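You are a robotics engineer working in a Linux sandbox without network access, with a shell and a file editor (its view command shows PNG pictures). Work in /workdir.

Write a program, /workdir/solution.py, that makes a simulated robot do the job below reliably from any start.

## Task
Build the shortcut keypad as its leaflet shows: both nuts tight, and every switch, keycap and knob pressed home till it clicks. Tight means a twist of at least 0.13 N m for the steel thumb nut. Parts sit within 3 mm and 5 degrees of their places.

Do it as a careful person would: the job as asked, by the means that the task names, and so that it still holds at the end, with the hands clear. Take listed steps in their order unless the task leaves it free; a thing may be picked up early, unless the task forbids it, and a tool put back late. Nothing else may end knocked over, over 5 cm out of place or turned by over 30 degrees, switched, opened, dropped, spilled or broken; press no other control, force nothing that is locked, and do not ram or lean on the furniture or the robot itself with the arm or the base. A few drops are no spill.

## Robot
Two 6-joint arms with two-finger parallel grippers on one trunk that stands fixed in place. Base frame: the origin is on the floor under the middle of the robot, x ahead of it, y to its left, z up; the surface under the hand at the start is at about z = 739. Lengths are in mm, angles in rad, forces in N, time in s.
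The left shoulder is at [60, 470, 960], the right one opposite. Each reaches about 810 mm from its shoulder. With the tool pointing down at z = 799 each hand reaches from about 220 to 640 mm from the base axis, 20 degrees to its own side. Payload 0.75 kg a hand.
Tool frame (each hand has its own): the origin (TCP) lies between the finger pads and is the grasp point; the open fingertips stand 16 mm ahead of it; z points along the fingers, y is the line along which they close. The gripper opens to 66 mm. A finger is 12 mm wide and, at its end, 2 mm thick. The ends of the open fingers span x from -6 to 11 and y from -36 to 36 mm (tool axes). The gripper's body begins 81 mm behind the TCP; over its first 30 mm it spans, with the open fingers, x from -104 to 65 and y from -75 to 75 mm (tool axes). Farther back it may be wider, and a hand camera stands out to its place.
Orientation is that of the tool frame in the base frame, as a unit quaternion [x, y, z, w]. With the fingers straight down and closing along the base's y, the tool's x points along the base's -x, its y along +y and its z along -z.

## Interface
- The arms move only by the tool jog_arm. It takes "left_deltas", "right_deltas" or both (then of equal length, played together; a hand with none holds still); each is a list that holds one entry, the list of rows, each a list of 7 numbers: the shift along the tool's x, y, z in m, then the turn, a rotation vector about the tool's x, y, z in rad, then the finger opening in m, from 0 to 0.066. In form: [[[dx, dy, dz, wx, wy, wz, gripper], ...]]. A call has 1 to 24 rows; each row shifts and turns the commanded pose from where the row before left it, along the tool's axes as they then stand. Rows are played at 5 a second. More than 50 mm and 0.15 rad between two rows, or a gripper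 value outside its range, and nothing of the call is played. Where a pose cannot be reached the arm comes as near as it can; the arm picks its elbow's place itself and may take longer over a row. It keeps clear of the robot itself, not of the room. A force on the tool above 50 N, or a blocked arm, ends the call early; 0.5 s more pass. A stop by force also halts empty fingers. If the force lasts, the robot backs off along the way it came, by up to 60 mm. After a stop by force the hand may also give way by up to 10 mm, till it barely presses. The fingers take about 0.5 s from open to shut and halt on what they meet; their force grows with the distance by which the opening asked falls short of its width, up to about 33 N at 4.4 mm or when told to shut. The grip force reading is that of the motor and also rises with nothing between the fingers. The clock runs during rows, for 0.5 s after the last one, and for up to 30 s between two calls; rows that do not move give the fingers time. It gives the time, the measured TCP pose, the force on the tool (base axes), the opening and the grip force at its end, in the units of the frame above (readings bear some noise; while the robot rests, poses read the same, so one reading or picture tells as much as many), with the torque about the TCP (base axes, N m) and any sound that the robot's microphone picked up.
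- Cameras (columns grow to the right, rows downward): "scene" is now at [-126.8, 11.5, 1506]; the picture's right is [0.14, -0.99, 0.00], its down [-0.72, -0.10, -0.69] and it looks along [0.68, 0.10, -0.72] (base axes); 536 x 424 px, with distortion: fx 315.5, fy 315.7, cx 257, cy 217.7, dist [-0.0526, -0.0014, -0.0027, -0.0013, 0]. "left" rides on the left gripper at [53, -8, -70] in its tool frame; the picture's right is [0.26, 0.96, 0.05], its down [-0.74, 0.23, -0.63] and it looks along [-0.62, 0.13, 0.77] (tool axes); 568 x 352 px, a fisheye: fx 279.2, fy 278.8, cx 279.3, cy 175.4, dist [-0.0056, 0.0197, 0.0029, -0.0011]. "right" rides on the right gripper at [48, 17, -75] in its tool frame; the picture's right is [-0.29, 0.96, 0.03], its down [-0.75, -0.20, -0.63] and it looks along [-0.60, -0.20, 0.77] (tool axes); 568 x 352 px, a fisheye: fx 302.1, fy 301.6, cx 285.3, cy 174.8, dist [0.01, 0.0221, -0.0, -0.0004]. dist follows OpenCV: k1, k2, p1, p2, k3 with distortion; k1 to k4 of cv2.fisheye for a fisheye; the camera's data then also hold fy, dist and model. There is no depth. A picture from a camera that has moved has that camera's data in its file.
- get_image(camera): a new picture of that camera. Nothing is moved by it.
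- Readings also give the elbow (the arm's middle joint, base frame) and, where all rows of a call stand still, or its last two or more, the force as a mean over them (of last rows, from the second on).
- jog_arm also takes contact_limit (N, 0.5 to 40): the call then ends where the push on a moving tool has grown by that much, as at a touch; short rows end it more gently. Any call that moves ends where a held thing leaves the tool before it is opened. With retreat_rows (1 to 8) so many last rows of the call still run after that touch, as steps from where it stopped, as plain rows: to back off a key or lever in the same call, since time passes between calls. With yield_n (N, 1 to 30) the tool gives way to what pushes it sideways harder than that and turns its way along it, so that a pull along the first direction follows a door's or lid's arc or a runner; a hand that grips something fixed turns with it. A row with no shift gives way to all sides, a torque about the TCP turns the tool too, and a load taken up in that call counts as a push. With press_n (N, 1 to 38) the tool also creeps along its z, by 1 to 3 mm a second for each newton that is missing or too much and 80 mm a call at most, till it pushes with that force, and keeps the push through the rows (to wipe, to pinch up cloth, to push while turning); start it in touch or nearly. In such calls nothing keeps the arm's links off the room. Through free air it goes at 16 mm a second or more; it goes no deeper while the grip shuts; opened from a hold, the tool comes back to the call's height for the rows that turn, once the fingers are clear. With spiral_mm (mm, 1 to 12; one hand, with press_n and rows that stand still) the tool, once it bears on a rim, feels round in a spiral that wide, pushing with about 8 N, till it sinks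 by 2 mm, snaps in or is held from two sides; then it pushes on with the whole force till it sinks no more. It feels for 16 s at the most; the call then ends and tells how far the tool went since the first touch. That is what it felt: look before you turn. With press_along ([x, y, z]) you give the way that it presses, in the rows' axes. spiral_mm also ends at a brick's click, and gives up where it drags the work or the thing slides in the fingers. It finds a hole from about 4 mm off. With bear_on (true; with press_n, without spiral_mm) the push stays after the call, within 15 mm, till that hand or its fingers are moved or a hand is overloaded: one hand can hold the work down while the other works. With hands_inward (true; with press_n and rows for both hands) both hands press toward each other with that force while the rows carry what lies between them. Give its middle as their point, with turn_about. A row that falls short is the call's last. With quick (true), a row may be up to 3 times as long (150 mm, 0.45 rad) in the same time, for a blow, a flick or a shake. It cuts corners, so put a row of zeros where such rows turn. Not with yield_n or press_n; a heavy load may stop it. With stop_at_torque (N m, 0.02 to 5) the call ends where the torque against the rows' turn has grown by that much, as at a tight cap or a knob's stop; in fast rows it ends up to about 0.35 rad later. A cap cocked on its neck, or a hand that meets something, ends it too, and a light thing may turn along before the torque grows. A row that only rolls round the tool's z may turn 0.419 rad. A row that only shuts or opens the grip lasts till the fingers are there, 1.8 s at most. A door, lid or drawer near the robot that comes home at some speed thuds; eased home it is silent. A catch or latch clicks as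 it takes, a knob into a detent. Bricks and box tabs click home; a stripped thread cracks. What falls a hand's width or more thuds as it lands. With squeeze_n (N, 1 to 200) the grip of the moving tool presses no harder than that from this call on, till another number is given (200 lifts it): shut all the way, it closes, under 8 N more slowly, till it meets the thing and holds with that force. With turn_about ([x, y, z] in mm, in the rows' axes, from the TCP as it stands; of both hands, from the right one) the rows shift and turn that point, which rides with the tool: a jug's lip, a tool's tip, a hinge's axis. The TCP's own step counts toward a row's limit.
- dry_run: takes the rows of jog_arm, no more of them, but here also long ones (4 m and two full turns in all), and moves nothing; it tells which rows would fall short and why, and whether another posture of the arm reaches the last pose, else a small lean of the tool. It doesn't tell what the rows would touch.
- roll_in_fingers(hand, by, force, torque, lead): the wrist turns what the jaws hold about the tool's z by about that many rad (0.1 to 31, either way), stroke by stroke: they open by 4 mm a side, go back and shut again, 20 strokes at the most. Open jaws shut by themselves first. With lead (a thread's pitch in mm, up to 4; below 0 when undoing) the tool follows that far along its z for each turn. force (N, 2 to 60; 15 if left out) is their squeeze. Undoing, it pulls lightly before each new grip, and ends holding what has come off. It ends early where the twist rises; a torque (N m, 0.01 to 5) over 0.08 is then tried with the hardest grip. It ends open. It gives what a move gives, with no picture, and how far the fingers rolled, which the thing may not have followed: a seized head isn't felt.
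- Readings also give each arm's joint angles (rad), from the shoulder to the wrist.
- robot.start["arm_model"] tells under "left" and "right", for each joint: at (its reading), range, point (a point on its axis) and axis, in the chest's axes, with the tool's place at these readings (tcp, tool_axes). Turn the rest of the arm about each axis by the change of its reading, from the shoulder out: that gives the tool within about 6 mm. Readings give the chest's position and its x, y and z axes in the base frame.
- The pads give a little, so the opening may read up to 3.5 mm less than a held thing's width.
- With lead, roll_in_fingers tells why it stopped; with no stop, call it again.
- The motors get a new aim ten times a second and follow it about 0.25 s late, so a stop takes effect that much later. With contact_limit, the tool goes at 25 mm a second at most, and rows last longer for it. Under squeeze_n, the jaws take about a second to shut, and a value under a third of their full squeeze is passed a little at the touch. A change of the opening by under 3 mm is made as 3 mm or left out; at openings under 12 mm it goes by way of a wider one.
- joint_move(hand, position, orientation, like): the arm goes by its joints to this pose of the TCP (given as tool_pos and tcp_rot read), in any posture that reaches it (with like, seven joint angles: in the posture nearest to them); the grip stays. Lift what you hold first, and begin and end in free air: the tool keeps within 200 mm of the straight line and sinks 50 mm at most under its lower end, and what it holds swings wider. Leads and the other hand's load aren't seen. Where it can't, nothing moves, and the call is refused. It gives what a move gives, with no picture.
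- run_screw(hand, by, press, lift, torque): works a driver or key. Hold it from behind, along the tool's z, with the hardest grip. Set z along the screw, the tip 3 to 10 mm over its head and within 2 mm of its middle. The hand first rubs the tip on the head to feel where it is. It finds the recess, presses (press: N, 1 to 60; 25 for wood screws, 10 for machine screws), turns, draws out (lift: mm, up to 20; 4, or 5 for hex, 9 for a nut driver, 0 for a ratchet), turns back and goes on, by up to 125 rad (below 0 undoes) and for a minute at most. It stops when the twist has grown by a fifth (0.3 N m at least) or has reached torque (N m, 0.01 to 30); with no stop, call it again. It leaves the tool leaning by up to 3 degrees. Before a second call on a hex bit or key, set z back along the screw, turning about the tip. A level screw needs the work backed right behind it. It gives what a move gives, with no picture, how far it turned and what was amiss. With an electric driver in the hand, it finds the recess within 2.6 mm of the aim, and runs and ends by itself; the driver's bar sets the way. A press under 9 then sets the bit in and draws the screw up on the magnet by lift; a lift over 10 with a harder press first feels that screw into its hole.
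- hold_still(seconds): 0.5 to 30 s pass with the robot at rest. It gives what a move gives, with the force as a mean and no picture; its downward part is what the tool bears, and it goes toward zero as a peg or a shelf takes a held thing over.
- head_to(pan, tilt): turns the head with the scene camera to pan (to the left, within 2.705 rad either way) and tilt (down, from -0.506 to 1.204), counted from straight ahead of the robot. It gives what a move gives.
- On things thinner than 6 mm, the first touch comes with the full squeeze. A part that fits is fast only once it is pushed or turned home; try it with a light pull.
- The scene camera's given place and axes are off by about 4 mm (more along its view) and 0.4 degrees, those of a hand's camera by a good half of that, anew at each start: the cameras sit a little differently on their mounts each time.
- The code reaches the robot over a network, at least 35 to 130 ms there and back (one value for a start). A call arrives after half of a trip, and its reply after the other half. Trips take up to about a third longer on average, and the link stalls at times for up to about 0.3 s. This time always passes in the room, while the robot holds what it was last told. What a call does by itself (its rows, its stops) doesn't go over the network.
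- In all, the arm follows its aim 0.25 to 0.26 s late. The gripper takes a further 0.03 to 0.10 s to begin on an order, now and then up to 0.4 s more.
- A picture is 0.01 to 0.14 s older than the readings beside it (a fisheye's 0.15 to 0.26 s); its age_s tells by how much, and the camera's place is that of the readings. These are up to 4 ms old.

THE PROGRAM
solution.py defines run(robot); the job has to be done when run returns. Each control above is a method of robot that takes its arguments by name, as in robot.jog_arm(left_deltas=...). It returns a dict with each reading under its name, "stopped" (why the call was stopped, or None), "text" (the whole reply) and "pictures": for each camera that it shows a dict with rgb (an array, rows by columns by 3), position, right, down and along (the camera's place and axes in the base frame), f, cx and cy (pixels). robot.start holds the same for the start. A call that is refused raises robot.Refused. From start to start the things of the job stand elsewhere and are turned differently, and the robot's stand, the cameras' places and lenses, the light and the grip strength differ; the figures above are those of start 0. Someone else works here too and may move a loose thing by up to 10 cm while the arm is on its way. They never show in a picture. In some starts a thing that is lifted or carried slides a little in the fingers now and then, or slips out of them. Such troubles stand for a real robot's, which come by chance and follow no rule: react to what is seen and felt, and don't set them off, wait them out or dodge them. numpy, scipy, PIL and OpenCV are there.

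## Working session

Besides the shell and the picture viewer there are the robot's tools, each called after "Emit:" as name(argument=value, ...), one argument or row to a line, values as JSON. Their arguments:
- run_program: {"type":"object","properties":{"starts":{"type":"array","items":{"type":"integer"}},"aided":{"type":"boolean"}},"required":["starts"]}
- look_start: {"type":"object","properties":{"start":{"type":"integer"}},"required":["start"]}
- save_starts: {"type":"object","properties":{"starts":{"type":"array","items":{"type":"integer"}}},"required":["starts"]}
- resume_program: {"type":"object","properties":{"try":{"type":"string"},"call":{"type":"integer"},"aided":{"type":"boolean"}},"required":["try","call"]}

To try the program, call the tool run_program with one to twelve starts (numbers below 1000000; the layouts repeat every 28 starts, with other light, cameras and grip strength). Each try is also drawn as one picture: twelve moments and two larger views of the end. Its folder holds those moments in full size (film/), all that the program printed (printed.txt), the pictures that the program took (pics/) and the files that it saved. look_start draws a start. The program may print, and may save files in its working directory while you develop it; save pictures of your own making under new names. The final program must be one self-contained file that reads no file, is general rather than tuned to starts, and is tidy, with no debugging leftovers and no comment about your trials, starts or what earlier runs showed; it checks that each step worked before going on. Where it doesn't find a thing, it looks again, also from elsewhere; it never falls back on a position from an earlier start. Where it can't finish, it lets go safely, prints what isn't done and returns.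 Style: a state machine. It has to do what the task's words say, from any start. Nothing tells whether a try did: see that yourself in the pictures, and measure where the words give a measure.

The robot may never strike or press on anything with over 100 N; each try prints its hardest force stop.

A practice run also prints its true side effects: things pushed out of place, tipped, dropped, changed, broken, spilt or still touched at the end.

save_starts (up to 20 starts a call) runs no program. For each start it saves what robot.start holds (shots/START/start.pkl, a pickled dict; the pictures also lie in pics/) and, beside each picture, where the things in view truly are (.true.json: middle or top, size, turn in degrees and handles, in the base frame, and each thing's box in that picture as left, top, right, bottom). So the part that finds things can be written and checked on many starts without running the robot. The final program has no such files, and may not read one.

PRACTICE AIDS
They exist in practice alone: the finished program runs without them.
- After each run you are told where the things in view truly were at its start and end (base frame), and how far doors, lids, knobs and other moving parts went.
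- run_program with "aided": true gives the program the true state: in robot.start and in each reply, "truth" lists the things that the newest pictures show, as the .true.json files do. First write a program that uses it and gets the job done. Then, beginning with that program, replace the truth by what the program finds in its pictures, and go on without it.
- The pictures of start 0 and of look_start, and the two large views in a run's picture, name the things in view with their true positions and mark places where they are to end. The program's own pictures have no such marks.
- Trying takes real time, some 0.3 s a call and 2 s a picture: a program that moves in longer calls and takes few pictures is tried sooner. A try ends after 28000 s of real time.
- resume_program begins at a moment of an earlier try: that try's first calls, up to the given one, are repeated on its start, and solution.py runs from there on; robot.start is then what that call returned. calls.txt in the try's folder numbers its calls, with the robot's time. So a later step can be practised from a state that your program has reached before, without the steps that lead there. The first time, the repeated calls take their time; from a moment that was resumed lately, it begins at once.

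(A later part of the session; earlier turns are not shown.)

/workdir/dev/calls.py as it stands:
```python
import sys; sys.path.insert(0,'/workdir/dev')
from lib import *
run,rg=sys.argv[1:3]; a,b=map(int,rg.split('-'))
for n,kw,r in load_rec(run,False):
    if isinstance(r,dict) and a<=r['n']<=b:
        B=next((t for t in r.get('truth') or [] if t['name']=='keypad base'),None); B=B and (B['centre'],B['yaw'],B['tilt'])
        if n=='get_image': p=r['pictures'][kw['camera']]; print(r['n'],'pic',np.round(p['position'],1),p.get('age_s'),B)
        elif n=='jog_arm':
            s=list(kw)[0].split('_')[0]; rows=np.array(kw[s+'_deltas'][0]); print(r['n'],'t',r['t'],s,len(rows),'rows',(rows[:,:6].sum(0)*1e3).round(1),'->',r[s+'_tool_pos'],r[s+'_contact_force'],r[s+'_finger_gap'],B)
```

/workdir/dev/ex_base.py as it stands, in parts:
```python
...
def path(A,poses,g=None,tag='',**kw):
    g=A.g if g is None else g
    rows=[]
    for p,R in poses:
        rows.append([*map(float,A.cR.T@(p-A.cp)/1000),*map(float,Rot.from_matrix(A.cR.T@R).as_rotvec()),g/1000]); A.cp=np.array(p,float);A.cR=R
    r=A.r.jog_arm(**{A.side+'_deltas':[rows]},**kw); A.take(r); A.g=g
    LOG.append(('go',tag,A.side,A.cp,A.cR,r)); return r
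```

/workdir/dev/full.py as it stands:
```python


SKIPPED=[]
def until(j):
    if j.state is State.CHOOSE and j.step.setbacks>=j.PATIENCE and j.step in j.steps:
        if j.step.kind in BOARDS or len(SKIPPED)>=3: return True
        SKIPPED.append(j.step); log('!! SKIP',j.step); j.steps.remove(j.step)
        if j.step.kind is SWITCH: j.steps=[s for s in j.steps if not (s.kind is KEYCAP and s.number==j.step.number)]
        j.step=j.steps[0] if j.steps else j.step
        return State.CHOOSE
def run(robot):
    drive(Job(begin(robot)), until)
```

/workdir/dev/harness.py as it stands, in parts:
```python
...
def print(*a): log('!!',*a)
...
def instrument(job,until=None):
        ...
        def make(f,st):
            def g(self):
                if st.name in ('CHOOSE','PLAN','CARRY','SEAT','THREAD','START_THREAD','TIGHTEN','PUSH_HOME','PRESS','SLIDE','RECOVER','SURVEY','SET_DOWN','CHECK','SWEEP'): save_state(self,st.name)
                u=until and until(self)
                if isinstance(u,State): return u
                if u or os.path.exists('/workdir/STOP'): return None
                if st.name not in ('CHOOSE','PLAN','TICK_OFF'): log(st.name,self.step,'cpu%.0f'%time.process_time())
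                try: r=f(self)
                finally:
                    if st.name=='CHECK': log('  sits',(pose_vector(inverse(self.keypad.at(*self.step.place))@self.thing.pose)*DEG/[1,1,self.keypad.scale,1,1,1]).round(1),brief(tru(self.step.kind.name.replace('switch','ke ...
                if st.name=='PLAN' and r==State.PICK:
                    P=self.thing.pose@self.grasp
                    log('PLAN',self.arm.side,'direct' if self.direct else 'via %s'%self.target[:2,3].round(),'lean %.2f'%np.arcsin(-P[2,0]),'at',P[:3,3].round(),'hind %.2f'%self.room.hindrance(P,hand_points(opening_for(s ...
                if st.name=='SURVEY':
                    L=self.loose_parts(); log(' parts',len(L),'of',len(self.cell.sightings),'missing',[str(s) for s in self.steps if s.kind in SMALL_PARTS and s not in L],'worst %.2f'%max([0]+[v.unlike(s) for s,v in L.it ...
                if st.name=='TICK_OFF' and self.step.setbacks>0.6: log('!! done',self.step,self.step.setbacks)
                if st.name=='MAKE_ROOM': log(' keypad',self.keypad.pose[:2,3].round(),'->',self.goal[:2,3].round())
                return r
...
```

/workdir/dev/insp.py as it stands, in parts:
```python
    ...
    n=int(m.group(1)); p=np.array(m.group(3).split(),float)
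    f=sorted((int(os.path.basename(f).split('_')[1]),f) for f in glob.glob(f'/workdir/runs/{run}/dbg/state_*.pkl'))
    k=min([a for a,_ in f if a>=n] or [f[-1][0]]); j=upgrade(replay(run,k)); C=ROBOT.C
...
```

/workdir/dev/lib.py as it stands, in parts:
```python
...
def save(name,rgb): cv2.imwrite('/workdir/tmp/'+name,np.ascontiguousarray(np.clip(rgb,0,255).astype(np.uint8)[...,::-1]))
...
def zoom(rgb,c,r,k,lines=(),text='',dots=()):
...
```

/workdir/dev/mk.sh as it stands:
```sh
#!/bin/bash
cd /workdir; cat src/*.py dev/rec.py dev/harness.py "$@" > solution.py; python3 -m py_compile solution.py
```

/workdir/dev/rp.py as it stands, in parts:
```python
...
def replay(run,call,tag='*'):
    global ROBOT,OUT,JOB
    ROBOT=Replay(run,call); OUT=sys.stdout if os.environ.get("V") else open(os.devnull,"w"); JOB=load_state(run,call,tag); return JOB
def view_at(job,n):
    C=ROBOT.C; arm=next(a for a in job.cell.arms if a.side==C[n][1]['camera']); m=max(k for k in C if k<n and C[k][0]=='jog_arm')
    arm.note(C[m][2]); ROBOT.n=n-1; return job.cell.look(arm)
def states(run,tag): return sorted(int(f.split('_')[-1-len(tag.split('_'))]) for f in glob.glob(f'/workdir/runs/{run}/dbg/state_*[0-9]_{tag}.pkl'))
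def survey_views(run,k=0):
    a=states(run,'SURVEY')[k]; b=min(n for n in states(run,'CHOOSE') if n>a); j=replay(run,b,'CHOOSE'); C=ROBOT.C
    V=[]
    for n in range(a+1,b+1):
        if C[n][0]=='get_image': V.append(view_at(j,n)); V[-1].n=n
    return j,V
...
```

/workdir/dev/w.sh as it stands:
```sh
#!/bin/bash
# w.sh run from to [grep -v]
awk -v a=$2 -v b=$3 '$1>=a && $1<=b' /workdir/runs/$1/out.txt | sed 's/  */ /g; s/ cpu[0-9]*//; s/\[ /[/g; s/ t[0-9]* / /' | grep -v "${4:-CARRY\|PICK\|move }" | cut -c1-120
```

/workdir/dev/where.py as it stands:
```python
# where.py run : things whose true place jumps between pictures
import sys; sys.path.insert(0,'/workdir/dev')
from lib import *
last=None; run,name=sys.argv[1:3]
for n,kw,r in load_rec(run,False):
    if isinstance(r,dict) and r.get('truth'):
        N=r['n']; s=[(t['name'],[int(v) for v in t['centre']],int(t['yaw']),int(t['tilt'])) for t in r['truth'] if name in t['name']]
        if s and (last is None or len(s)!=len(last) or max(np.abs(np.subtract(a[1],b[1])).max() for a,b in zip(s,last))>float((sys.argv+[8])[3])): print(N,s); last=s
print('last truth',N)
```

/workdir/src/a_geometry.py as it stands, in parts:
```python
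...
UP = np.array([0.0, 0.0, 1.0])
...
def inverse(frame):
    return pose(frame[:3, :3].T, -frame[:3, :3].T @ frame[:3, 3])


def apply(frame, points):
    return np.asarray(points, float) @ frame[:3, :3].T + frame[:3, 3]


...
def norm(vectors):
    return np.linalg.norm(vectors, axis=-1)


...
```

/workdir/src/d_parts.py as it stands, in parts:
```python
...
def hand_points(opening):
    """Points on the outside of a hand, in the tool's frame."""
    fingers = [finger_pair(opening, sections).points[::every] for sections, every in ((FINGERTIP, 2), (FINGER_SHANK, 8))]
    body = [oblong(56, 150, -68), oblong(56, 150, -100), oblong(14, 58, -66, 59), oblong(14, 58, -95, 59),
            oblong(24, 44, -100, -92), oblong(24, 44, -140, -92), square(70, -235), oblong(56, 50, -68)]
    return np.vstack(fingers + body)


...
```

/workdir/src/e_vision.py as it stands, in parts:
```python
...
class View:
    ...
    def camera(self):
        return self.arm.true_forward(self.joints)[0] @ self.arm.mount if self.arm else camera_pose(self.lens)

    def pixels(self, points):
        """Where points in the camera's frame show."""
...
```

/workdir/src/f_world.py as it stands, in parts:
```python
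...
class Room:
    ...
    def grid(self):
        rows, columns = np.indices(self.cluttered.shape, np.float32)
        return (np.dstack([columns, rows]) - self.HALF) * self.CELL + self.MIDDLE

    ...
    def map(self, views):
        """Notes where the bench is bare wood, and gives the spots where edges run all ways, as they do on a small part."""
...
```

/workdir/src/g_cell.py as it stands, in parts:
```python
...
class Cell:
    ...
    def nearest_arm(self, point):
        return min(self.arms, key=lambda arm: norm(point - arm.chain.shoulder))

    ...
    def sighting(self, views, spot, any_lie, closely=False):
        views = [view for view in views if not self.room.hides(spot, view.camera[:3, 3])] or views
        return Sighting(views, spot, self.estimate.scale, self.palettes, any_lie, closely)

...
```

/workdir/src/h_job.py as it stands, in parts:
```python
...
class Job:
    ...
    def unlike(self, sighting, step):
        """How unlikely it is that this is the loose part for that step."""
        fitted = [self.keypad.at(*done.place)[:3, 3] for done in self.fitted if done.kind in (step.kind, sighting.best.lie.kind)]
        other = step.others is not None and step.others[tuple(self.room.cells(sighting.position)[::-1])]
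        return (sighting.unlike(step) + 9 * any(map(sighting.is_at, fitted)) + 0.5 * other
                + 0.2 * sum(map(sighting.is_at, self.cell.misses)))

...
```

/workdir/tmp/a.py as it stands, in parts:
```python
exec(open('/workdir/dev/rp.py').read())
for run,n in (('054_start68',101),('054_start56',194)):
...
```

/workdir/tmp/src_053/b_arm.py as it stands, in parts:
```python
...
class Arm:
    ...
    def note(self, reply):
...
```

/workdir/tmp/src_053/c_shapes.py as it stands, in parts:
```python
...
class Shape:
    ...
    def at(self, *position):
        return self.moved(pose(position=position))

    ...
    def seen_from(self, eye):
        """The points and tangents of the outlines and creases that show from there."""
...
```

```bash
cd /workdir && cat > dev/one.py <<'E'
# one.py run call x,y ... : matches of an inspection, drawn
exec(open('/workdir/dev/rp.py').read())
run=sys.argv[1]; ims=[]
for n,p in zip(map(int,sys.argv[2::2]),sys.argv[3::2]):
    f=sorted(int(os.path.basename(f).split('_')[1]) for f in glob.glob(f'/workdir/runs/{run}/dbg/state_*.pkl'))
    j=replay(run,min([a for a in f if a>=n] or f[-1:])); C=ROBOT.C
    V=[view_at(j,k) for k in [k for k in sorted(C) if k<=n and C[k][0]=='get_image'][-3:]]
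    p=np.array((p+',0').split(','),float)[:3]+[0,0,j.room.bench]; s=j.cell.sighting(V,p,True,True)
    builtins.print(n,[(k.name[:6],round(m.lie.tip,1),round(float(m.score),2),round(float(m.unlike.min()),2),int(m.unlike.argmin())+1,np.round([f.support for f in m.fits],2).tolist()) for k,m in s.matches.items() if m.score>0.1])
    m=s.matches[j.step.kind]
    for v in V:
        ims.append(zoom(v.lens['rgb'],v.pixels(apply(inverse(v.camera),p+8*UP)),(35,35),3,text=str(n),dots=[(v.pixels(apply(inverse(v.camera)@m.frame,m.lie.shape.seen_from(apply(inverse(m.frame),v.camera[:3,3]))[0][::3]*j.keypad.scale)),(255,0,0))]))
save('m.png',grid(ims,6))
E
python3 dev/one.py 055_start40 127 489,352 108 600,-157 114 536,-372 120 539,-414
```

```text
127 [('switch', 0, 0.49, 0.69, 7, [0.53, 0.5, 0.7]), ('thumb ', 0, 0.47, 0.76, 1, [0.53, 0.41, 0.49])]
108 [('switch', 2.3, 0.17, 1.78, 6, [0.52, 0.41, 0.37]), ('thumb ', 1.6, 0.23, 1.23, 1, [0.56, 0.33, 0.46])]
114 [('switch', 3.1, 0.24, 1.62, 1, [0.57, 0.5, 0.46]), ('thumb ', 0, 0.42, 0.82, 1, [0.47, 0.42, 0.41])]
120 [('switch', 3.1, 0.25, 1.59, 1, [0.58, 0.43, 0.47]), ('thumb ', 0, 0.44, 0.76, 1, [0.47, 0.42, 0.44])]
```

View /workdir/tmp/m.png

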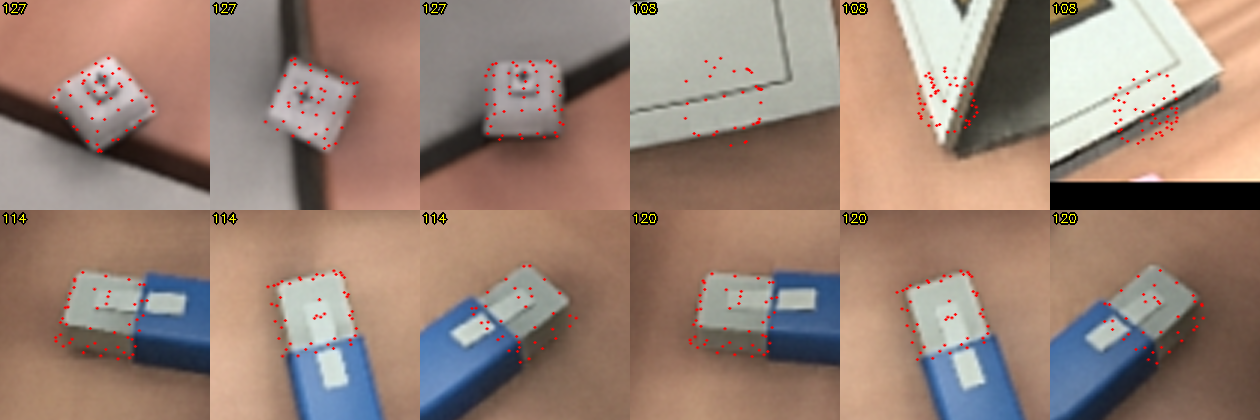

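```bash
cd /workdir && cp -r src tmp/src_056 && dev/mk.sh dev/full.py; (for i in $(seq 1 150); do free -m | awk 'NR==2{print $3}'; sleep 60; done > tmp/mem.txt 2>&1 &) 
```

```text
(no output)
```

Emit:
run_program(
  starts=[62,63,64,65,66,67,69,96,84],
  aided=true,
)

```text
start 62: the program ran to its end; ended at 2288 s after 1397 calls; force stops 0; side effects: none; picture: runs/056_start62/film.png
truly, at the start (base frame, mm): keypad base middle [459.0, -68.0, 752.0], turned -91.0 degrees; keypad circuit board middle [278.0, 200.0, 756.0], turned 102.0 degrees; switch plate middle [339.0, -151.0, 750.0], turned -90.0 degrees; steel thumb nut middle [285.0, -145.0, 742.0], turned -5.0 degrees; steel thumb nut middle [545.0, -219.0, 742.0], turned -146.0 degrees; pink key switch middle [266.0, 63.0, 746.0], turned 59.0 degrees; orange key switch middle [363.0, 152.0, 746.0], turned -94.0 degrees; yellow key switch middle [464.0, 103.0, 746.0], turned 50.0 degrees; green key switch middle [524.0, 113.0, 746.0], turned -44.0 degrees; red key switch middle [368.0, 201.0, 746.0], turned 97.0 degrees; blue key switch middle [543.0, 150.0, 746.0], turned -99.0 degrees; white key switch middle [351.0, 286.0, 746.0], turned 27.0 degrees; pink keycap middle [277.0, -69.0, 742.0], turned -180.0 degrees; orange keycap middle [544.0, -27.0, 742.0], turned 45.0 degrees; yellow keycap middle [552.0, 91.0, 742.0], turned 78.0 degrees; green keycap middle [481.0, -251.0, 742.0], turned -74.0 degrees
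truly, at the end (base frame, mm): keypad base middle [448.0, -2.0, 752.0], turned -92.0 degrees; keypad circuit board middle [448.0, -2.0, 766.0], turned -92.0 degrees; switch plate middle [448.0, -1.0, 760.0], turned -92.0 degrees; steel thumb nut middle [463.0, 95.0, 767.0], turned 1.0 degrees; steel thumb nut middle [456.0, -100.0, 767.0], turned -93.0 degrees; pink key switch middle [435.0, 69.0, 763.0], turned 178.0 degrees; green key switch middle [433.0, -1.0, 763.0], turned -2.0 degrees; red key switch middle [432.0, -24.0, 763.0], turned -2.0 degrees; blue key switch middle [431.0, -48.0, 763.0], turned 178.0 degrees; white key switch middle [430.0, -71.0, 763.0], turned 178.0 degrees; pink keycap middle [435.0, 69.0, 774.0], turned 178.0 degrees; orange keycap middle [434.0, 46.0, 774.0], turned -2.0 degrees; yellow keycap middle [433.0, 22.0, 774.0], turned -2.0 degrees; green keycap middle [433.0, -1.0, 774.0], turned 178.0 degrees; red keycap middle [432.0, -24.0, 774.0], turned -2.0 degrees; blue keycap middle [431.0, -48.0, 774.0], turned -2.0 degrees

start 63: the program ran to its end; ended at 1936 s after 1179 calls; force stops 0; side effects: none; picture: runs/056_start63/film.png
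truly, at the start (base frame, mm): keypad base middle [434.0, -17.0, 752.0], turned -67.0 degrees; keypad circuit board middle [580.0, 357.0, 747.0], turned -174.0 degrees; switch plate middle [320.0, -108.0, 750.0], turned 92.0 degrees; steel thumb nut middle [252.0, -30.0, 742.0], turned -169.0 degrees; steel thumb nut middle [516.0, -221.0, 742.0], turned -148.0 degrees; blue key switch middle [258.0, 98.0, 746.0], turned 22.0 degrees; orange key switch middle [428.0, 275.0, 752.0], turned -177.0 degrees; yellow key switch middle [299.0, 315.0, 746.0], turned 152.0 degrees; green key switch middle [548.0, 51.0, 746.0], turned 15.0 degrees; pink key switch middle [250.0, 313.0, 746.0], turned -23.0 degrees; red key switch middle [356.0, 230.0, 746.0], turned 91.0 degrees; white key switch middle [376.0, 138.0, 746.0], turned 66.0 degrees; blue keycap middle [400.0, -269.0, 742.0], turned -28.0 degrees; orange keycap middle [415.0, -179.0, 742.0], turned 161.0 degrees; yellow keycap middle [511.0, -164.0, 742.0], turned -38.0 degrees; green keycap middle [263.0, -96.0, 742.0], turned 6.0 degrees
truly, at the end (base frame, mm): keypad base middle [417.0, -17.0, 752.0], turned -77.0 degrees; keypad circuit board middle [416.0, -17.0, 765.0], turned -76.0 degrees; switch plate middle [416.0, -17.0, 759.0], turned -77.0 degrees; steel thumb nut middle [406.0, 76.0, 766.0], turned 19.0 degrees; steel thumb nut middle [449.0, -104.0, 769.0], turned 41.0 degrees; orange key switch middle [392.0, 23.0, 762.0], turned 103.0 degrees; yellow key switch middle [397.0, 1.0, 763.0], turned -77.0 degrees; pink key switch middle [407.0, -42.0, 763.0], turned 103.0 degrees; red key switch middle [412.0, -64.0, 763.0], turned 13.0 degrees; white key switch middle [417.0, -85.0, 763.0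], turned -75.0 degrees; blue keycap middle [387.0, 44.0, 772.0], turned -77.0 degrees; orange keycap middle [392.0, 23.0, 772.0], turned 103.0 degrees; yellow keycap middle [397.0, 1.0, 772.0], turned 13.0 degrees; green keycap middle [402.0, -20.0, 772.0], turned -76.0 degrees; pink keycap middle [407.0, -42.0, 772.0], turned 104.0 degrees; red keycap middle [412.0, -64.0, 772.0], turned 13.0 degrees

start 64: the program ran to its end; ended at 3174 s after 1863 calls; force stops 0; side effects: none; picture: runs/056_start64/film.png
truly, at the start (base frame, mm): keypad base middle [493.0, 134.0, 752.0], turned -88.0 degrees; keypad circuit board middle [318.0, 273.0, 757.0], turned 92.0 degrees; switch plate middle [331.0, -36.0, 749.0], turned 91.0 degrees; steel thumb nut middle [406.0, -73.0, 742.0], turned 161.0 degrees; steel thumb nut middle [403.0, 9.0, 742.0], turned 64.0 degrees; blue key switch middle [372.0, 378.0, 746.0], turned -172.0 degrees; orange key switch middle [493.0, 408.0, 746.0], turned 69.0 degrees; yellow key switch middle [551.0, 324.0, 746.0], turned 55.0 degrees; green key switch middle [367.0, 103.0, 746.0], turned 162.0 degrees; pink key switch middle [552.0, 242.0, 746.0], turned 122.0 degrees; red key switch middle [557.0, 68.0, 746.0], turned -115.0 degrees; white key switch middle [575.0, 394.0, 746.0], turned -27.0 degrees; blue keycap middle [523.0, -26.0, 742.0], turned -26.0 degrees; orange keycap middle [403.0, 75.0, 742.0], turned -79.0 degrees; yellow keycap middle [457.0, -100.0, 742.0], turned -126.0 degrees; green keycap middle [419.0, 180.0, 742.0], turned -161.0 degrees
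truly, at the end (base frame, mm): keypad base middle [409.0, 82.0, 752.0], turned -89.0 degrees; keypad circuit board middle [409.0, 82.0, 766.0], turned -89.0 degrees; switch plate middle [409.0, 82.0, 760.0], turned -89.0 degrees; steel thumb nut middle [423.0, -17.0, 767.0], turned -139.0 degrees; steel thumb nut middle [419.0, 182.0, 767.0], turned -169.0 degrees; blue key switch middle [392.0, 153.0, 764.0], turned 91.0 degrees; orange key switch middle [392.0, 129.0, 764.0], turned -179.0 degrees; yellow key switch middle [393.0, 105.0, 764.0], turned 1.0 degrees; pink key switch middle [393.0, 58.0, 764.0], turned -178.0 degrees; red key switch middle [394.0, 34.0, 764.0], turned -178.0 degrees; blue keycap middle [392.0, 153.0, 774.0], turned 2.0 degrees; orange keycap middle [392.0, 129.0, 774.0], turned -90.0 degrees; yellow keycap middle [393.0, 105.0, 774.0], turned -179.0 degrees; green keycap middle [393.0, 81.0, 774.0], turned -179.0 degrees; pink keycap middle [393.0, 58.0, 774.0], turned 2.0 degrees; red keycap middle [394.0, 34.0, 774.0], turned -89.0 degrees

start 65: the program ran to its end; ended at 3260 s after 1827 calls; force stops 0; side effects: kp switch blue on the floor; picture: runs/056_start65/film.png
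truly, at the start (base frame, mm): keypad base middle [474.0, 52.0, 751.0], turned 91.0 degrees; keypad circuit board middle [282.0, 250.0, 756.0], turned -92.0 degrees; switch plate middle [339.0, -83.0, 749.0], turned -73.0 degrees; steel thumb nut middle [371.0, 158.0, 742.0], turned 155.0 degrees; steel thumb nut middle [483.0, -131.0, 742.0], turned 83.0 degrees; blue key switch middle [418.0, 355.0, 752.0], turned -9.0 degrees; orange key switch middle [479.0, 200.0, 746.0], turned 19.0 degrees; yellow key switch middle [447.0, 198.0, 746.0], turned 23.0 degrees; pink key switch middle [291.0, 372.0, 746.0], turned -170.0 degrees; red key switch middle [390.0, 100.0, 746.0], turned -83.0 degrees; white key switch middle [352.0, 264.0, 746.0], turned -72.0 degrees; blue keycap middle [438.0, -112.0, 742.0], turned -113.0 degrees; orange keycap middle [337.0, -217.0, 742.0], turned 6.0 degrees; yellow keycap middle [408.0, 62.0, 742.0], turned -135.0 degrees; green keycap middle [542.0, 83.0, 742.0], turned 103.0 degrees; pink keycap middle [540.0, -142.0, 742.0], turned -77.0 degrees
truly, at the end (base frame, mm): keypad base middle [453.0, 30.0, 751.0], turned 90.0 degrees; keypad circuit board middle [453.0, 30.0, 765.0], turned 90.0 degrees; switch plate middle [453.0, 30.0, 759.0], turned 90.0 degrees; steel thumb nut middle [442.0, 123.0, 766.0], turned -48.0 degrees; steel thumb nut middle [442.0, -63.0, 766.0], turned -86.0 degrees; blue key switch middle [130.0, 295.0, 9.0], turned 3.0 degrees; orange key switch middle [468.0, -15.0, 762.0], turned -90.0 degrees; yellow key switch middle [468.0, 7.0, 762.0], turned 180.0 degrees; green key switch middle [468.0, 30.0, 762.0], turned -180.0 degrees; red key switch middle [468.0, 74.0, 762.0], turned 180.0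 degrees; white key switch middle [468.0, 97.0, 762.0], turned -91.0 degrees; blue keycap middle [388.0, -404.0, 742.0], turned 180.0 degrees; orange keycap middle [468.0, -15.0, 772.0], turned -90.0 degrees; yellow keycap middle [468.0, 7.0, 772.0], turned 0.0 degrees; green keycap middle [468.0, 30.0, 772.0], turned 0.0 degrees; pink keycap middle [468.0, 52.0, 772.0], turned 89.0 degrees

start 66: the program ran to its end; ended at 2416 s after 1509 calls; force stops 0; side effects: none; picture: runs/056_start66/film.png
truly, at the start (base frame, mm): keypad base middle [490.0, 88.0, 743.0], turned -79.0 degrees; keypad circuit board middle [296.0, 234.0, 747.0], turned -90.0 degrees; switch plate middle [323.0, -42.0, 741.0], turned 89.0 degrees; steel thumb nut middle [462.0, 412.0, 733.0], turned -1.0 degrees; steel thumb nut middle [425.0, 95.0, 733.0], turned -27.0 degrees; pink key switch middle [297.0, 376.0, 737.0], turned 47.0 degrees; orange key switch middle [561.0, 381.0, 737.0], turned 39.0 degrees; yellow key switch middle [532.0, 328.0, 737.0], turned -74.0 degrees; green key switch middle [455.0, 241.0, 737.0], turned 5.0 degrees; red key switch middle [640.0, 432.0, 737.0], turned -71.0 degrees; blue key switch middle [407.0, 369.0, 743.0], turned 7.0 degrees; white key switch middle [261.0, 83.0, 737.0], turned -147.0 degrees; pink keycap middle [399.0, -188.0, 733.0], turned -100.0 degrees; orange keycap middle [587.0, -158.0, 733.0], turned 145.0 degrees; yellow keycap middle [408.0, 178.0, 733.0], turned -16.0 degrees; green keycap middle [470.0, -144.0, 733.0], turned 69.0 degrees
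truly, at the end (base frame, mm): keypad base middle [403.0, 23.0, 743.0], turned -90.0 degrees; keypad circuit board middle [403.0, 22.0, 757.0], turned -90.0 degrees; switch plate middle [402.0, 23.0, 751.0], turned -90.0 degrees; steel thumb nut middle [415.0, 121.0, 758.0], turned 44.0 degrees; steel thumb nut middle [414.0, -75.0, 758.0], turned 93.0 degrees; yellow key switch middle [387.0, 46.0, 755.0], turned 180.0 degrees; green key switch middle [387.0, 23.0, 755.0], turned 0.0 degrees; white key switch middle [386.0, -48.0, 755.0], turned -90.0 degrees; pink keycap middle [387.0, 94.0, 765.0], turned 89.0 degrees; orange keycap middle [387.0, 70.0, 765.0], turned 179.0 degrees; yellow keycap middle [387.0, 46.0, 765.0], turned -91.0 degrees; green keycap middle [387.0, 23.0, 765.0], turned 90.0 degrees; red keycap middle [387.0, -1.0, 765.0], turned 92.0 degrees; blue keycap middle [387.0, -24.0, 765.0], turned 89.0 degrees; white keycap middle [387.0, -48.0, 765.0], turned 0.0 degrees; black knob middle [419.0, 58.0, 764.0], turned 60.0 degrees

start 67: the program ran to its end; ended at 2639 s after 1632 calls; force stops 0; side effects: none; picture: runs/056_start67/film.png
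truly, at the start (base frame, mm): keypad base middle [559.0, -103.0, 748.0], turned 97.0 degrees; keypad circuit board middle [480.0, 68.0, 751.0], turned -162.0 degrees; switch plate middle [373.0, -216.0, 745.0], turned -85.0 degrees; steel thumb nut middle [712.0, -302.0, 738.0], turned -108.0 degrees; steel thumb nut middle [480.0, -398.0, 738.0], turned 34.0 degrees; orange key switch middle [479.0, -55.0, 742.0], turned -48.0 degrees; yellow key switch middle [432.0, 189.0, 742.0], turned -168.0 degrees; green key switch middle [382.0, 155.0, 742.0], turned 113.0 degrees; pink key switch middle [333.0, 235.0, 742.0], turned 125.0 degrees; red key switch middle [438.0, -42.0, 742.0], turned -156.0 degrees; white key switch middle [624.0, 148.0, 742.0], turned -164.0 degrees; blue keycap middle [532.0, 42.0, 738.0], turned -14.0 degrees; orange keycap middle [703.0, 231.0, 738.0], turned 176.0 degrees; yellow keycap middle [453.0, -120.0, 738.0], turned 58.0 degrees; green keycap middle [688.0, -387.0, 738.0], turned 91.0 degrees; pink keycap middle [434.0, -184.0, 738.0], turned -159.0 degrees
truly, at the end (base frame, mm): keypad base middle [447.0, -56.0, 748.0], turned 93.0 degrees; keypad circuit board middle [447.0, -56.0, 762.0], turned 93.0 degrees; switch plate middle [447.0, -56.0, 755.0], turned 93.0 degrees; steel thumb nut middle [430.0, 43.0, 763.0], turned 110.0 degrees; steel thumb nut middle [440.0, -155.0, 763.0], turned -166.0 degrees; blue key switch middle [467.0, -126.0, 759.0], turned 3.0 degrees; orange key switch middle [465.0, -103.0, 759.0], turned 93.0 degrees; yellow key switch middle [464.0, -79.0, 759.0], turned -177.0 degrees; green key switch middle [463.0, -55.0, 759.0], turned 93.0 degrees; pink key switch middle [462.0, -31.0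, 759.0], turned -87.0 degrees; red key switch middle [460.0, -8.0, 759.0], turned 93.0 degrees; white key switch middle [459.0, 16.0, 759.0], turned -178.0 degrees; blue keycap middle [467.0, -126.0, 770.0], turned 3.0 degrees; orange keycap middle [465.0, -103.0, 770.0], turned 93.0 degrees; yellow keycap middle [464.0, -79.0, 770.0], turned -87.0 degrees; pink keycap middle [462.0, -31.0, 770.0], turned 91.0 degrees

start 69: the program ran to its end; ended at 2240 s after 1328 calls; force stops 0; side effects: none; picture: runs/056_start69/film.png
truly, at the start (base frame, mm): keypad base middle [466.0, -12.0, 743.0], turned -110.0 degrees; keypad circuit board middle [331.0, 137.0, 749.0], turned 73.0 degrees; switch plate middle [304.0, -106.0, 740.0], turned 80.0 degrees; steel thumb nut middle [246.0, -112.0, 732.0], turned -141.0 degrees; steel thumb nut middle [484.0, -145.0, 732.0], turned 140.0 degrees; green key switch middle [431.0, 136.0, 736.0], turned 20.0 degrees; orange key switch middle [547.0, 255.0, 743.0], turned -45.0 degrees; yellow key switch middle [484.0, 150.0, 736.0], turned 86.0 degrees; red key switch middle [413.0, 50.0, 736.0], turned 128.0 degrees; blue key switch middle [423.0, 196.0, 736.0], turned 146.0 degrees; pink key switch middle [531.0, 121.0, 736.0], turned -116.0 degrees; white key switch middle [409.0, 327.0, 736.0], turned 72.0 degrees; green keycap middle [459.0, -197.0, 732.0], turned -119.0 degrees; orange keycap middle [367.0, -54.0, 732.0], turned -95.0 degrees; yellow keycap middle [230.0, -257.0, 732.0], turned 100.0 degrees; red keycap middle [394.0, -11.0, 732.0], turned -153.0 degrees
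truly, at the end (base frame, mm): keypad base middle [391.0, -22.0, 743.0], turned -94.0 degrees; keypad circuit board middle [391.0, -22.0, 757.0], turned -94.0 degrees; switch plate middle [391.0, -22.0, 750.0], turned -94.0 degrees; steel thumb nut middle [410.0, 76.0, 758.0], turned 134.0 degrees; steel thumb nut middle [396.0, -122.0, 758.0], turned -72.0 degrees; yellow key switch middle [377.0, 3.0, 754.0], turned -94.0 degrees; red key switch middle [375.0, -21.0, 754.0], turned 176.0 degrees; pink key switch middle [372.0, -68.0, 754.0], turned 175.0 degrees; white key switch middle [370.0, -92.0, 754.0], turned -95.0 degrees; green keycap middle [380.0, 51.0, 764.0], turned 85.0 degrees; orange keycap middle [379.0, 27.0, 764.0], turned 86.0 degrees; yellow keycap middle [377.0, 3.0, 764.0], turned -4.0 degrees; red keycap middle [375.0, -21.0, 764.0], turned -94.0 degrees; blue keycap middle [374.0, -44.0, 764.0], turned -95.0 degrees; pink keycap middle [372.0, -68.0, 764.0], turned -4.0 degrees; white keycap middle [370.0, -92.0, 764.0], turned -5.0 degrees

start 96: the program ran to its end; ended at 3356 s after 1864 calls; force stops 0; side effects: none; picture: runs/056_start96/film.png
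truly, at the start (base frame, mm): keypad base middle [455.0, 37.0, 742.0], turned -86.0 degrees; keypad circuit board middle [310.0, 190.0, 747.0], turned -94.0 degrees; switch plate middle [322.0, -120.0, 740.0], turned -85.0 degrees; steel thumb nut middle [656.0, -302.0, 732.0], turned 126.0 degrees; steel thumb nut middle [348.0, 267.0, 732.0], turned 89.0 degrees; green key switch middle [540.0, 14.0, 736.0], turned -168.0 degrees; yellow key switch middle [555.0, 354.0, 736.0], turned 112.0 degrees; red key switch middle [360.0, 152.0, 736.0], turned 42.0 degrees; blue key switch middle [474.0, 265.0, 742.0], turned 57.0 degrees; pink key switch middle [617.0, 305.0, 736.0], turned -91.0 degrees; white key switch middle [489.0, 353.0, 736.0], turned 153.0 degrees; green keycap middle [486.0, -251.0, 732.0], turned 65.0 degrees; orange keycap middle [567.0, -258.0, 732.0], turned 89.0 degrees; yellow keycap middle [518.0, 94.0, 732.0], turned -51.0 degrees; blue keycap middle [436.0, -187.0, 732.0], turned 176.0 degrees; pink keycap middle [550.0, -115.0, 732.0], turned -117.0 degrees
truly, at the end (base frame, mm): keypad base middle [401.0, 46.0, 742.0], turned -89.0 degrees; keypad circuit board middle [402.0, 45.0, 755.0], turned -89.0 degrees; switch plate middle [402.0, 46.0, 749.0], turned -89.0 degrees; steel thumb nut middle [415.0, -47.0, 756.0], turned 22.0 degrees; steel thumb nut middle [411.0, 139.0, 756.0], turned -5.0 degrees; green key switch middle [386.0, 112.0, 753.0], turned -89.0 degrees; pink key switch middle [388.0, 1.0, 753.0], turned -89.0 degrees; white key switch middle [388.0, -21.0, 753.0], turned -90.0 degrees; green keycap middle [386.0, 112.0, 762.0], turned 1.0 degrees; yellow keycap middle [386.0, 68.0, 762.0], turned -89.0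 degrees; red keycap middle [387.0, 45.0, 762.0], turned -180.0 degrees; blue keycap middle [387.0, 23.0, 762.0], turned -88.0 degrees; pink keycap middle [388.0, 1.0, 762.0], turned 1.0 degrees; white keycap middle [388.0, -21.0, 762.0], turned 91.0 degrees; black knob middle [416.0, 79.0, 761.0], turned 152.0 degrees; black knob middle [417.0, 12.0, 761.0], turned -82.0 degrees

start 84: the program ran to its end; ended at 2699 s after 1577 calls; force stops 0; side effects: none; picture: runs/056_start84/film.png
truly, at the start (base frame, mm): keypad base middle [575.0, 106.0, 753.0], turned -76.0 degrees; keypad circuit board middle [401.0, -58.0, 749.0], turned -91.0 degrees; switch plate middle [367.0, 244.0, 762.0], turned -75.0 degrees; steel thumb nut middle [446.0, 207.0, 744.0], turned 48.0 degrees; steel thumb nut middle [393.0, 99.0, 744.0], turned -71.0 degrees; pink key switch middle [510.0, 263.0, 748.0], turned -145.0 degrees; orange key switch middle [465.0, 1.0, 748.0], turned -21.0 degrees; yellow key switch middle [437.0, 255.0, 748.0], turned 15.0 degrees; red key switch middle [591.0, 410.0, 748.0], turned 41.0 degrees; green key switch middle [428.0, 313.0, 748.0], turned -95.0 degrees; blue key switch middle [308.0, 205.0, 748.0], turned -52.0 degrees; white key switch middle [424.0, 392.0, 748.0], turned 22.0 degrees; pink keycap middle [600.0, 325.0, 744.0], turned 82.0 degrees; orange keycap middle [612.0, -80.0, 744.0], turned 96.0 degrees; yellow keycap middle [476.0, -33.0, 744.0], turned 4.0 degrees; red keycap middle [565.0, -49.0, 744.0], turned -130.0 degrees
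truly, at the end (base frame, mm): keypad base middle [412.0, -7.0, 753.0], turned -91.0 degrees; keypad circuit board middle [411.0, -8.0, 767.0], turned -91.0 degrees; switch plate middle [411.0, -7.0, 761.0], turned -91.0 degrees; steel thumb nut middle [425.0, 89.0, 768.0], turned 174.0 degrees; steel thumb nut middle [421.0, -103.0, 768.0], turned 120.0 degrees; yellow key switch middle [396.0, 16.0, 765.0], turned -91.0 degrees; red key switch middle [396.0, -7.0, 765.0], turned -91.0 degrees; green key switch middle [395.0, -30.0, 765.0], turned 179.0 degrees; blue key switch middle [395.0, -53.0, 765.0], turned -1.0 degrees; white key switch middle [394.0, -76.0, 765.0], turned -1.0 degrees; pink keycap middle [397.0, 62.0, 775.0], turned -1.0 degrees; orange keycap middle [397.0, 39.0, 775.0], turned 177.0 degrees; yellow keycap middle [396.0, 16.0, 775.0], turned 89.0 degrees; red keycap middle [396.0, -7.0, 776.0], turned -3.0 degrees; green keycap middle [395.0, -30.0, 775.0], turned 89.0 degrees; blue keycap middle [395.0, -53.0, 775.0], turned -1.0 degrees
```

```bash
cd /workdir; sort -n tmp/mem.txt | tail -1; for d in runs/056_*; do echo $d $(grep -c "heard: snap" $d/out.txt) $(tail -1 $d/out.txt); grep '!!' $d/out.txt | cut -c1-110 | head -14; done
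```

```text
2050
runs/056_start62 16 1397 t2288 END
848 t1385 !! done switch 4 1.5
runs/056_start63 16 1179 t1936 END
442 t716 !! thumb nut 2: it does not sit at its place
513 t824 !! done thumb nut 2 1
899 t1450 !! keycap 4: the fingers missed it
994 t1622 !! done keycap 4 2.5
1008 t1649 !! keycap 5: the hand does not get down to it
1049 t1717 !! done keycap 5 1
runs/056_start64 16 1863 t3174 END
721 t1208 !! done thumb nut 2 1.0
873 t1476 !! done switch 2 2.0
984 t1681 !! done switch 3 1.5
1055 t1798 !! done switch 4 1.0
1343 t2346 !! done switch 5 6.0
runs/056_start65 14 1827 t3260 END
519 t871 !! switch 1: the left arm was stopped: stopped in row 4 (left hand): the held thing left the tool; th
877 t1567 !! SKIP switch 1
1166 t2147 !! done switch 3 4.5
runs/056_start66 16 1509 t2416 END
216 t393 !! circuit board: it does not go onto the studs
265 t465 !! done circuit board 1.5
876 t1395 !! switch 5: it is no longer there
1027 t1657 !! done switch 5 3.0
runs/056_start67 16 1632 t2639 END
699 t1129 !! thumb nut 2: the left arm was stopped: stopped in row 2 (left hand): the held thing left the tool
741 t1196 !! done thumb nut 2 1.5
833 t1347 !! done switch 1 1.0
974 t1589 !! done switch 2 3.0
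runs/056_start69 16 1328 t2240 END
runs/056_start84 16 1577 t2698 END
297 t547 !! circuit board: the keypad did not come along
380 t696 !! done circuit board 1
980 t1656 !! switch 5: the left arm was stopped: stopped in row 5 (left hand): the held thing left the tool; t
1112 t1912 !! done switch 5 3.0
1476 t2516 !! done keycap 7 1
runs/056_start96 14 1864 t3356 END
724 t1205 !! switch 2: the left arm was stopped: stopped in row 7 (left hand): the held thing left the tool; t
1137 t2129 !! SKIP switch 2
1436 t2645 !! keycap 1: it is no longer there
1555 t2848 !! done keycap 1 3.0
```

```bash
cd /workdir && dev/w.sh 056_start63 400 515 | cut -c1-120; python3 dev/where.py 056_start63 "thumb nut" 0.5 | cut -c1-150 | awk '$1>400' | head -20
```

```text
400 fit keypad s0.41 v0.53 m0.8 [-0.4 -0. -0.1 -0. 0. -0.2]
404 twist q-0.98 0.600 gap 13.2
405 twist q-0.75 0.101 gap 13.2
434 twist q-0.98 0.471 gap 13.2
437 CHECK thumb nut 2
442 fit keypad s0.41 v0.27 m0.7 [0.3 0.2 0. 0. 0. -0.2]
442 fit keypad s0.47 v0.49 m1.9 [-1.2 0.5 -0.1 0. -0. -0.3]
442 sits [0.4 -1.7 29.2 -1.1 0.1 -0.1] | steel thu 470 -101 z27 yaw54 tilt0
442 !! thumb nut 2: it does not sit at its place
442 RECOVER thumb nut 2
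448 fit keypad s0.53 v0.98 m3.4 [0.5 2.5 0.4 0.1 0. -0.8]
454 inspect thumb nut 0.82 tip0.0 [471.5 -107.1 27.1] col1 0.03
454 MAKE_ROOM thumb nut 2
454 keypad [431. -23.] -> [431. -23.]
454 FIND thumb nut 2
460 inspect thumb nut 0.82 tip0.0 [471.4 -107.1 27.4] col1 0.06
460 TIGHTEN thumb nut 2
464 fit keypad s0.62 v0.53 m2.9 [-0.3 0.7 0.3 0. 0. -0.9]
468 press 14 [0.7 0.7 28.8 0.1 0. -141.6] [-4.5, 4.9, 17.9]
477 twist q-0.97 0.321 gap 13.6
505 twist q-1.40 0.643 gap 13.2
508 CHECK thumb nut 2
513 fit keypad s0.28 v0.23 m6.2 [1. -4.6 -1.5 -0.3 -0.1 -0.8]
513 sits [0.5 -0.4 28.1 -1.8 -0.6 -0.1] | steel thu 460 -106 z26 yaw43 tilt0
513 !! done thumb nut 2 1
513 FIND switch 1
402 [('steel thumb nut', [403, 71, 766], 27, 0), ('steel thumb nut', [472, -101, 770], 76, 0)]
403 [('steel thumb nut', [403, 71, 766], 27, 0), ('steel thumb nut', [471, -101, 770], 30, 0)]
404 [('steel thumb nut', [409, 74, 766], 24, 0), ('steel thumb nut', [469, -101, 770], -13, 0)]
409 [('steel thumb nut', [409, 74, 766], 24, 0), ('steel thumb nut', [468, -101, 770], -71, 0)]
414 [('steel thumb nut', [409, 74, 766], 24, 0), ('steel thumb nut', [469, -101, 770], -129, 0)]
418 [('steel thumb nut', [409, 74, 766], 24, 0), ('steel thumb nut', [470, -101, 769], -174, 0)]
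427 [('steel thumb nut', [409, 74, 766], 25, 0), ('steel thumb nut', [471, -101, 769], 129, 0)]
428 [('steel thumb nut', [409, 74, 766], 25, 0), ('steel thumb nut', [471, -100, 769], 117, 0)]
430 [('steel thumb nut', [409, 74, 766], 25, 0), ('steel thumb nut', [471, -101, 769], 95, 0)]
431 [('steel thumb nut', [409, 74, 766], 25, 0), ('steel thumb nut', [470, -101, 769], 84, 0)]
436 [('steel thumb nut', [408, 73, 766], 25, 0), ('steel thumb nut', [470, -101, 769], 54, 0)]
467 [('steel thumb nut', [409, 73, 766], 25, 0), ('steel thumb nut', [471, -101, 769], 54, 0)]
468 [('steel thumb nut', [408, 73, 766], 25, 0), ('steel thumb nut', [471, -101, 769], 54, 0)]
469 [('steel thumb nut', [408, 73, 766], 25, 0), ('steel thumb nut', [470, -101, 769], 54, 0)]
476 [('steel thumb nut', [409, 73, 766], 24, 0), ('steel thumb nut', [469, -102, 769], 9, 0)]
477 [('steel thumb nut', [412, 74, 766], 22, 0), ('steel thumb nut', [466, -103, 769], -36, 0)]
478 [('steel thumb nut', [412, 74, 766], 22, 0), ('steel thumb nut', [465, -103, 769], -49, 0)]
486 [('steel thumb nut', [412, 74, 766], 22, 0), ('steel thumb nut', [466, -103, 769], -142, 0)]
488 [('steel thumb nut', [412, 74, 766], 22, 0), ('steel thumb nut', [467, -102, 769], -166, 0)]
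490 [('steel thumb nut', [412, 74, 766], 23, 0), ('steel thumb nut', [468, -102, 769], 171, 0)]
```

```bash
cd /workdir && cat > tmp/a.py <<'E'
exec(open('/workdir/dev/rp.py').read())
for run in sorted(os.path.basename(r) for r in glob.glob('/workdir/runs/056*')):
    for n in states(run,'TIGHTEN'):
        j=replay(run,n,'TIGHTEN'); C=ROBOT.C; e=min(k for k in states(run,'CHECK')+states(run,'RECOVER') if k>n)
        p=j.keypad.at(*j.step.place)[:3,3]; arm=j.cell.nearest_arm(p); tw=[]
        for k in range(n+8,e):
            if C[k][0]=='jog_arm':
                arm.note(C[k][2]); arm.partner.note(C[k][2])
                rows=C[k][1].get(arm.side+'_deltas')
                if rows and rows[0][0][5]>0.1 and rows[0][0][6]==0:
                    if not tw: T=arm.partner.tool; A=arm.tool
                    tw.append(arm.twist)
        H=hand_points(0); H=H[H[:,2]<-55]; P=apply(inverse(A)@T,H); i=norm(P[:,:2]).argmin()
        builtins.print(run[-2:],n,'clear %.0f'%norm(P[i,:2]),H[i].round(),'lean %.2f'%np.arccos(-T[2,2]),'free max %.2f'%max(tw[:-5]),np.round(tw[-5:],2),len(tw))
E
python3 tmp/a.py; grep -h -A6 "CHECK thumb" runs/056*/out.txt | grep "sits" | sed 's/  */ /g; s/\[ /[/' | awk '{print $6, $15}' | tr '\n' ';'
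```

```text
62 386 clear 112 [-104.   22. -100.] lean 0.40 free max 0.07 [ 0.02  0.04 -0.01  0.27  0.36] 51
62 539 clear 113 [-104.  -22. -100.] lean 0.40 free max 0.07 [0.01 0.04 0.04 0.33 0.31] 52
63 245 clear 96 [-28.  75. -68.] lean 0.39 free max 0.08 [0.19 0.28 0.04 0.11 0.25] 55
63 389 clear 95 [-104.  -22. -100.] lean 0.40 free max 0.60 [0.03 0.06 0.06 0.06 0.47] 28
63 460 clear 94 [-104.  -22. -100.] lean 0.40 free max 0.32 [ 0.04  0.04 -0.    0.04  0.64] 26
64 490 clear 113 [-104.   22. -100.] lean 0.39 free max 0.11 [-0.01 -0.03  0.12  0.26  0.35] 36
64 635 clear 109 [-104.  -22. -100.] lean 0.40 free max 0.07 [ 0.   -0.02  0.07  0.36  0.46] 35
65 290 clear 111 [-104.  -22. -100.] lean 0.41 free max 0.07 [0.01 0.01 0.3  0.24 0.19] 35
65 409 clear 106 [-104.   22. -100.] lean 0.40 free max 0.14 [0.22 0.17 0.15 0.14 0.28] 37
66 434 clear 111 [-104.   22. -100.] lean 0.41 free max 0.09 [0.33 0.23 0.12 0.09 0.38] 52
66 565 clear 111 [-104.  -22. -100.] lean 0.40 free max 0.11 [-0.01  0.16  0.24  0.37  0.19] 51
67 477 clear 112 [-104.  -22. -100.] lean 0.40 free max 0.09 [0.04 0.1  0.21 0.31 0.23] 36
67 621 clear 115 [-28.  75. -68.] lean 0.41 free max 0.06 [ 0.04  0.01 -0.    0.02  0.08] 33
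67 712 clear 117 [-28.  75. -68.] lean 0.40 free max 0.21 [0.1  0.27 0.09 0.1  0.22] 9
69 462 clear 114 [-104.   22. -100.] lean 0.40 free max 0.12 [0.19 0.25 0.16 0.04 0.26] 38
69 568 clear 113 [-104.  -22. -100.] lean 0.40 free max 0.10 [0.15 0.25 0.12 0.06 0.31] 37
84 553 clear 109 [-104.   22. -100.] lean 0.40 free max 0.09 [0.04 0.02 0.07 0.31 0.28] 50
84 698 clear 111 [-104.  -22. -100.] lean 0.39 free max 0.10 [0.03 0.2  0.19 0.23 0.28] 52
96 305 clear 104 [-104.   22. -100.] lean 0.41 free max 0.10 [0.06 0.07 0.22 0.24 0.33] 40
96 447 clear 104 [-104.  -22. -100.] lean 0.39 free max 0.06 [0.03 0.   0.06 0.27 0.38] 39
29.1 z29;24.2 z25;28.8 z29;24.9 z25;29.7 71;25.4 z23;29.7 z27;29.2 z27;28.1 z26;28.1 168;24.9 z25;27.5 z28;24.5 -31;28.1 -70;24.6 z24;27.7 117;24.9 z24;28.7 118;25.2 z25;28.7 -78;24.4 z25;27.2 -143;25. -141;27.5 55;25.7 z25;24.6 54;26.9 78;24.5 z25;27.9 -120;24.8 z25;28.6 87;24.6 z24;29.4 -106;24.9 -105;28.3 131;25.3 131;28.3 z26;25.3 z23;
```

```bash
cd /workdir && dev/w.sh 056_start65 495 540 zzz| cut -c1-110; python3 dev/calls.py 056_start65 516-520 | cut -c1-130;  python3 dev/where.py 056_start65 "blue key switch" | cut -c1-150; dev/w.sh 056_start96 660 800 "FIND\|fit\|move"| cut -c1-110;  python3 dev/calls.py 056_start96 722-724 | cut -c1-130; python3 dev/where.py 056_start96 "orange key switch" | cut -c1-150; python3 dev/calls.py 056_start84 977-980 | cut -c1-130; python3 dev/where.py 056_start84 "green key switch" | cut -c1-150 | head -5
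```

```text
499 inspect switch 0.77 tip0.0 [423.1 353.6 6.9] col1 0.18
499 PLAN left via [396. -45.] lean -0.30 at [424. 359. 767.] hind 0.35
499 PICK switch 1
513 unsettled [0.48 -0.78 0.58 -0. ]
514 gap 13.3
516 at [58. -102.6 -757.4 1.5 0.3 -157.3] | blue key 416 355 z31 yaw-9 tilt0
516 SET_DOWN switch 1
519 >> heard: thud, thud | stopped in row 4 (left hand): the held thing left the tool; the commanded pose is n
519 !! switch 1: the left arm was stopped: stopped in row 4 (left hand): the held thing left the tool; the com
519 RECOVER switch 1
520 >> heard: thud
521 move left [391. -40. 822.] miss [-0.9 2.6 -6.7]
525 move left [434. 37. 908.] miss [-1.7 2. -13. ]
527 move left [320. 440. 900.] miss [2.8 -0. 4.2]
533 inspect switch -0.54 tip0.0 [405.2 -58.6 2.6] col3 3.04
533 FIND switch 1
533 SURVEY switch 1
516 pic [422.1 326.5 874.5] 0.185 ([466.0, 24.0, 751.0], 89.0, 0)
517 t 864.1 left 21 rows [  59.2 -125.5   27.1  -48.1 -104.3 2339.7] -> [402.4, 181.1, 821.5] [-6.9, 5.5, 1.8] 13.3 ([466.0, 24.0,
518 t 869.0 left 21 rows [-132.4   66.9   29.3  -66.5  114.9 2525.5] -> [391.3, -17.6, 820.0] [-7.0, 13.4, 3.2] 13.3 ([466.0, 24.0
519 t 870.7 left 8 rows [-11.4  17.6  51.6  13.8   3.8 238.7] -> [389.9, -35.3, 808.1] [-0.2, 1.0, 0.2] 0.0 ([466.0, 24.0, 751.0],
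520 t 872.3 left 1 rows [0. 0. 0. 0. 0. 0.] -> [389.9, -35.3, 808.1] [0.5, -0.7, 0.0] 6.0 ([466.0, 24.0, 751.0], 89.0, 0)
0 [('blue key switch', [418, 355, 752], -9, 0)]
515 [('blue key switch', [416, 355, 776], -9, 0)]
517 [('blue key switch', [403, 177, 807], -142, 30)]
518 [('blue key switch', [394, -23, 806], 74, 5)]
519 [('blue key switch', [43, 210, 55], 61, 54)]
520 [('blue key switch', [130, 295, 9], 3, 134)]
last truth 1827
700 parts 15 of 97 missing [] worst 1.02 scale 0.927
708 inspect switch 0.70 tip0.0 [589.1 262.4 3.8] col4 0.70
708 PLAN left via [336. 281.] lean -0.70 at [583. 271. 756.] hind 0.52
708 PICK switch 2
709 >> left hand out of reach, approached as far as the arm can: row 18 (row 18: the arm can't take that pose 
721 gap 10.7
723 at [335.2 -398.3 -761.1 0.1 -0.5 -47.3] None
723 SET_DOWN switch 2
724 >> stopped in row 7 (left hand): the held thing left the tool; the commanded pose is now the measured one
724 !! switch 2: the left arm was stopped: stopped in row 7 (left hand): the held thing left the tool; the com
724 RECOVER switch 2
737 inspect switch -0.20 tip1.8 [473.1 262.1 7.3] col7 2.54
745 inspect thumb nut 0.00 tip0.0 [182. 197.3 -3.8] col1 2.18
745 SURVEY switch 2
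797 parts 15 of 111 missing [] worst 1.14 scale 0.927
722 t 1202.2 left 5 rows [ 16.3   3.9 -19.4 -13.8  -0.1   4.6] -> [577.5, 268.4, 773.5] [10.1, -2.8, -9.5] 10.1 ([408.0, 38.0, 742
723 pic [580.5 277.  858.2] 0.171 ([408.0, 38.0, 742.0], -90.0, 0)
724 t 1205.0 left 21 rows [ -19.4  161.7  -77.4 -299.  -399.2 1807.3] -> [436.7, 268.8, 809.7] [-1.1, -1.3, 1.1] 0.0 ([408.0, 38.0
6 [('orange key switch', [588, 263, 739], 14, 0)]
716 [('orange key switch', [585, 284, 735], 14, 123)]
731 [('orange key switch', [567, 322, 735], 31, 76)]
777 [('orange key switch', [574, 351, 735], 148, 101)]
last truth 1864
977 t 1652.2 left 1 rows [0. 0. 0. 0. 0. 0.] -> [425.1, 317.3, 760.7] [-3.9, 1.9, -0.1] 13.8 ([414.0, -7.0, 753.0], -91.0, 0)
978 t 1653.9 left 5 rows [  8.8   1.9 -31.7  -7.3  12.    0.4] -> [425.1, 317.2, 783.9] [-1.9, -0.3, -7.1] 13.8 ([414.0, -7.0, 753
979 pic [459.3 329.5 858.6] 0.156 ([414.0, -7.0, 753.0], -91.0, 0)
980 t 1656.2 left 21 rows [ -116.9    53.3   -22.4    47.   -130.8 -2272.7] -> [423.8, 298.9, 820.8] [2.7, -0.8, -0.3] 0.0 ([414.0
0 [('green key switch', [428, 313, 748], -95, 0)]
978 [('green key switch', [428, 313, 771], -95, 0)]
980 [('green key switch', [459, 191, 746], 1, 103)]
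1063 [('green key switch', [458, 192, 770], 1, 101)]
1065 [('green key switch', [373, -164, 764], 30, 36)]
```

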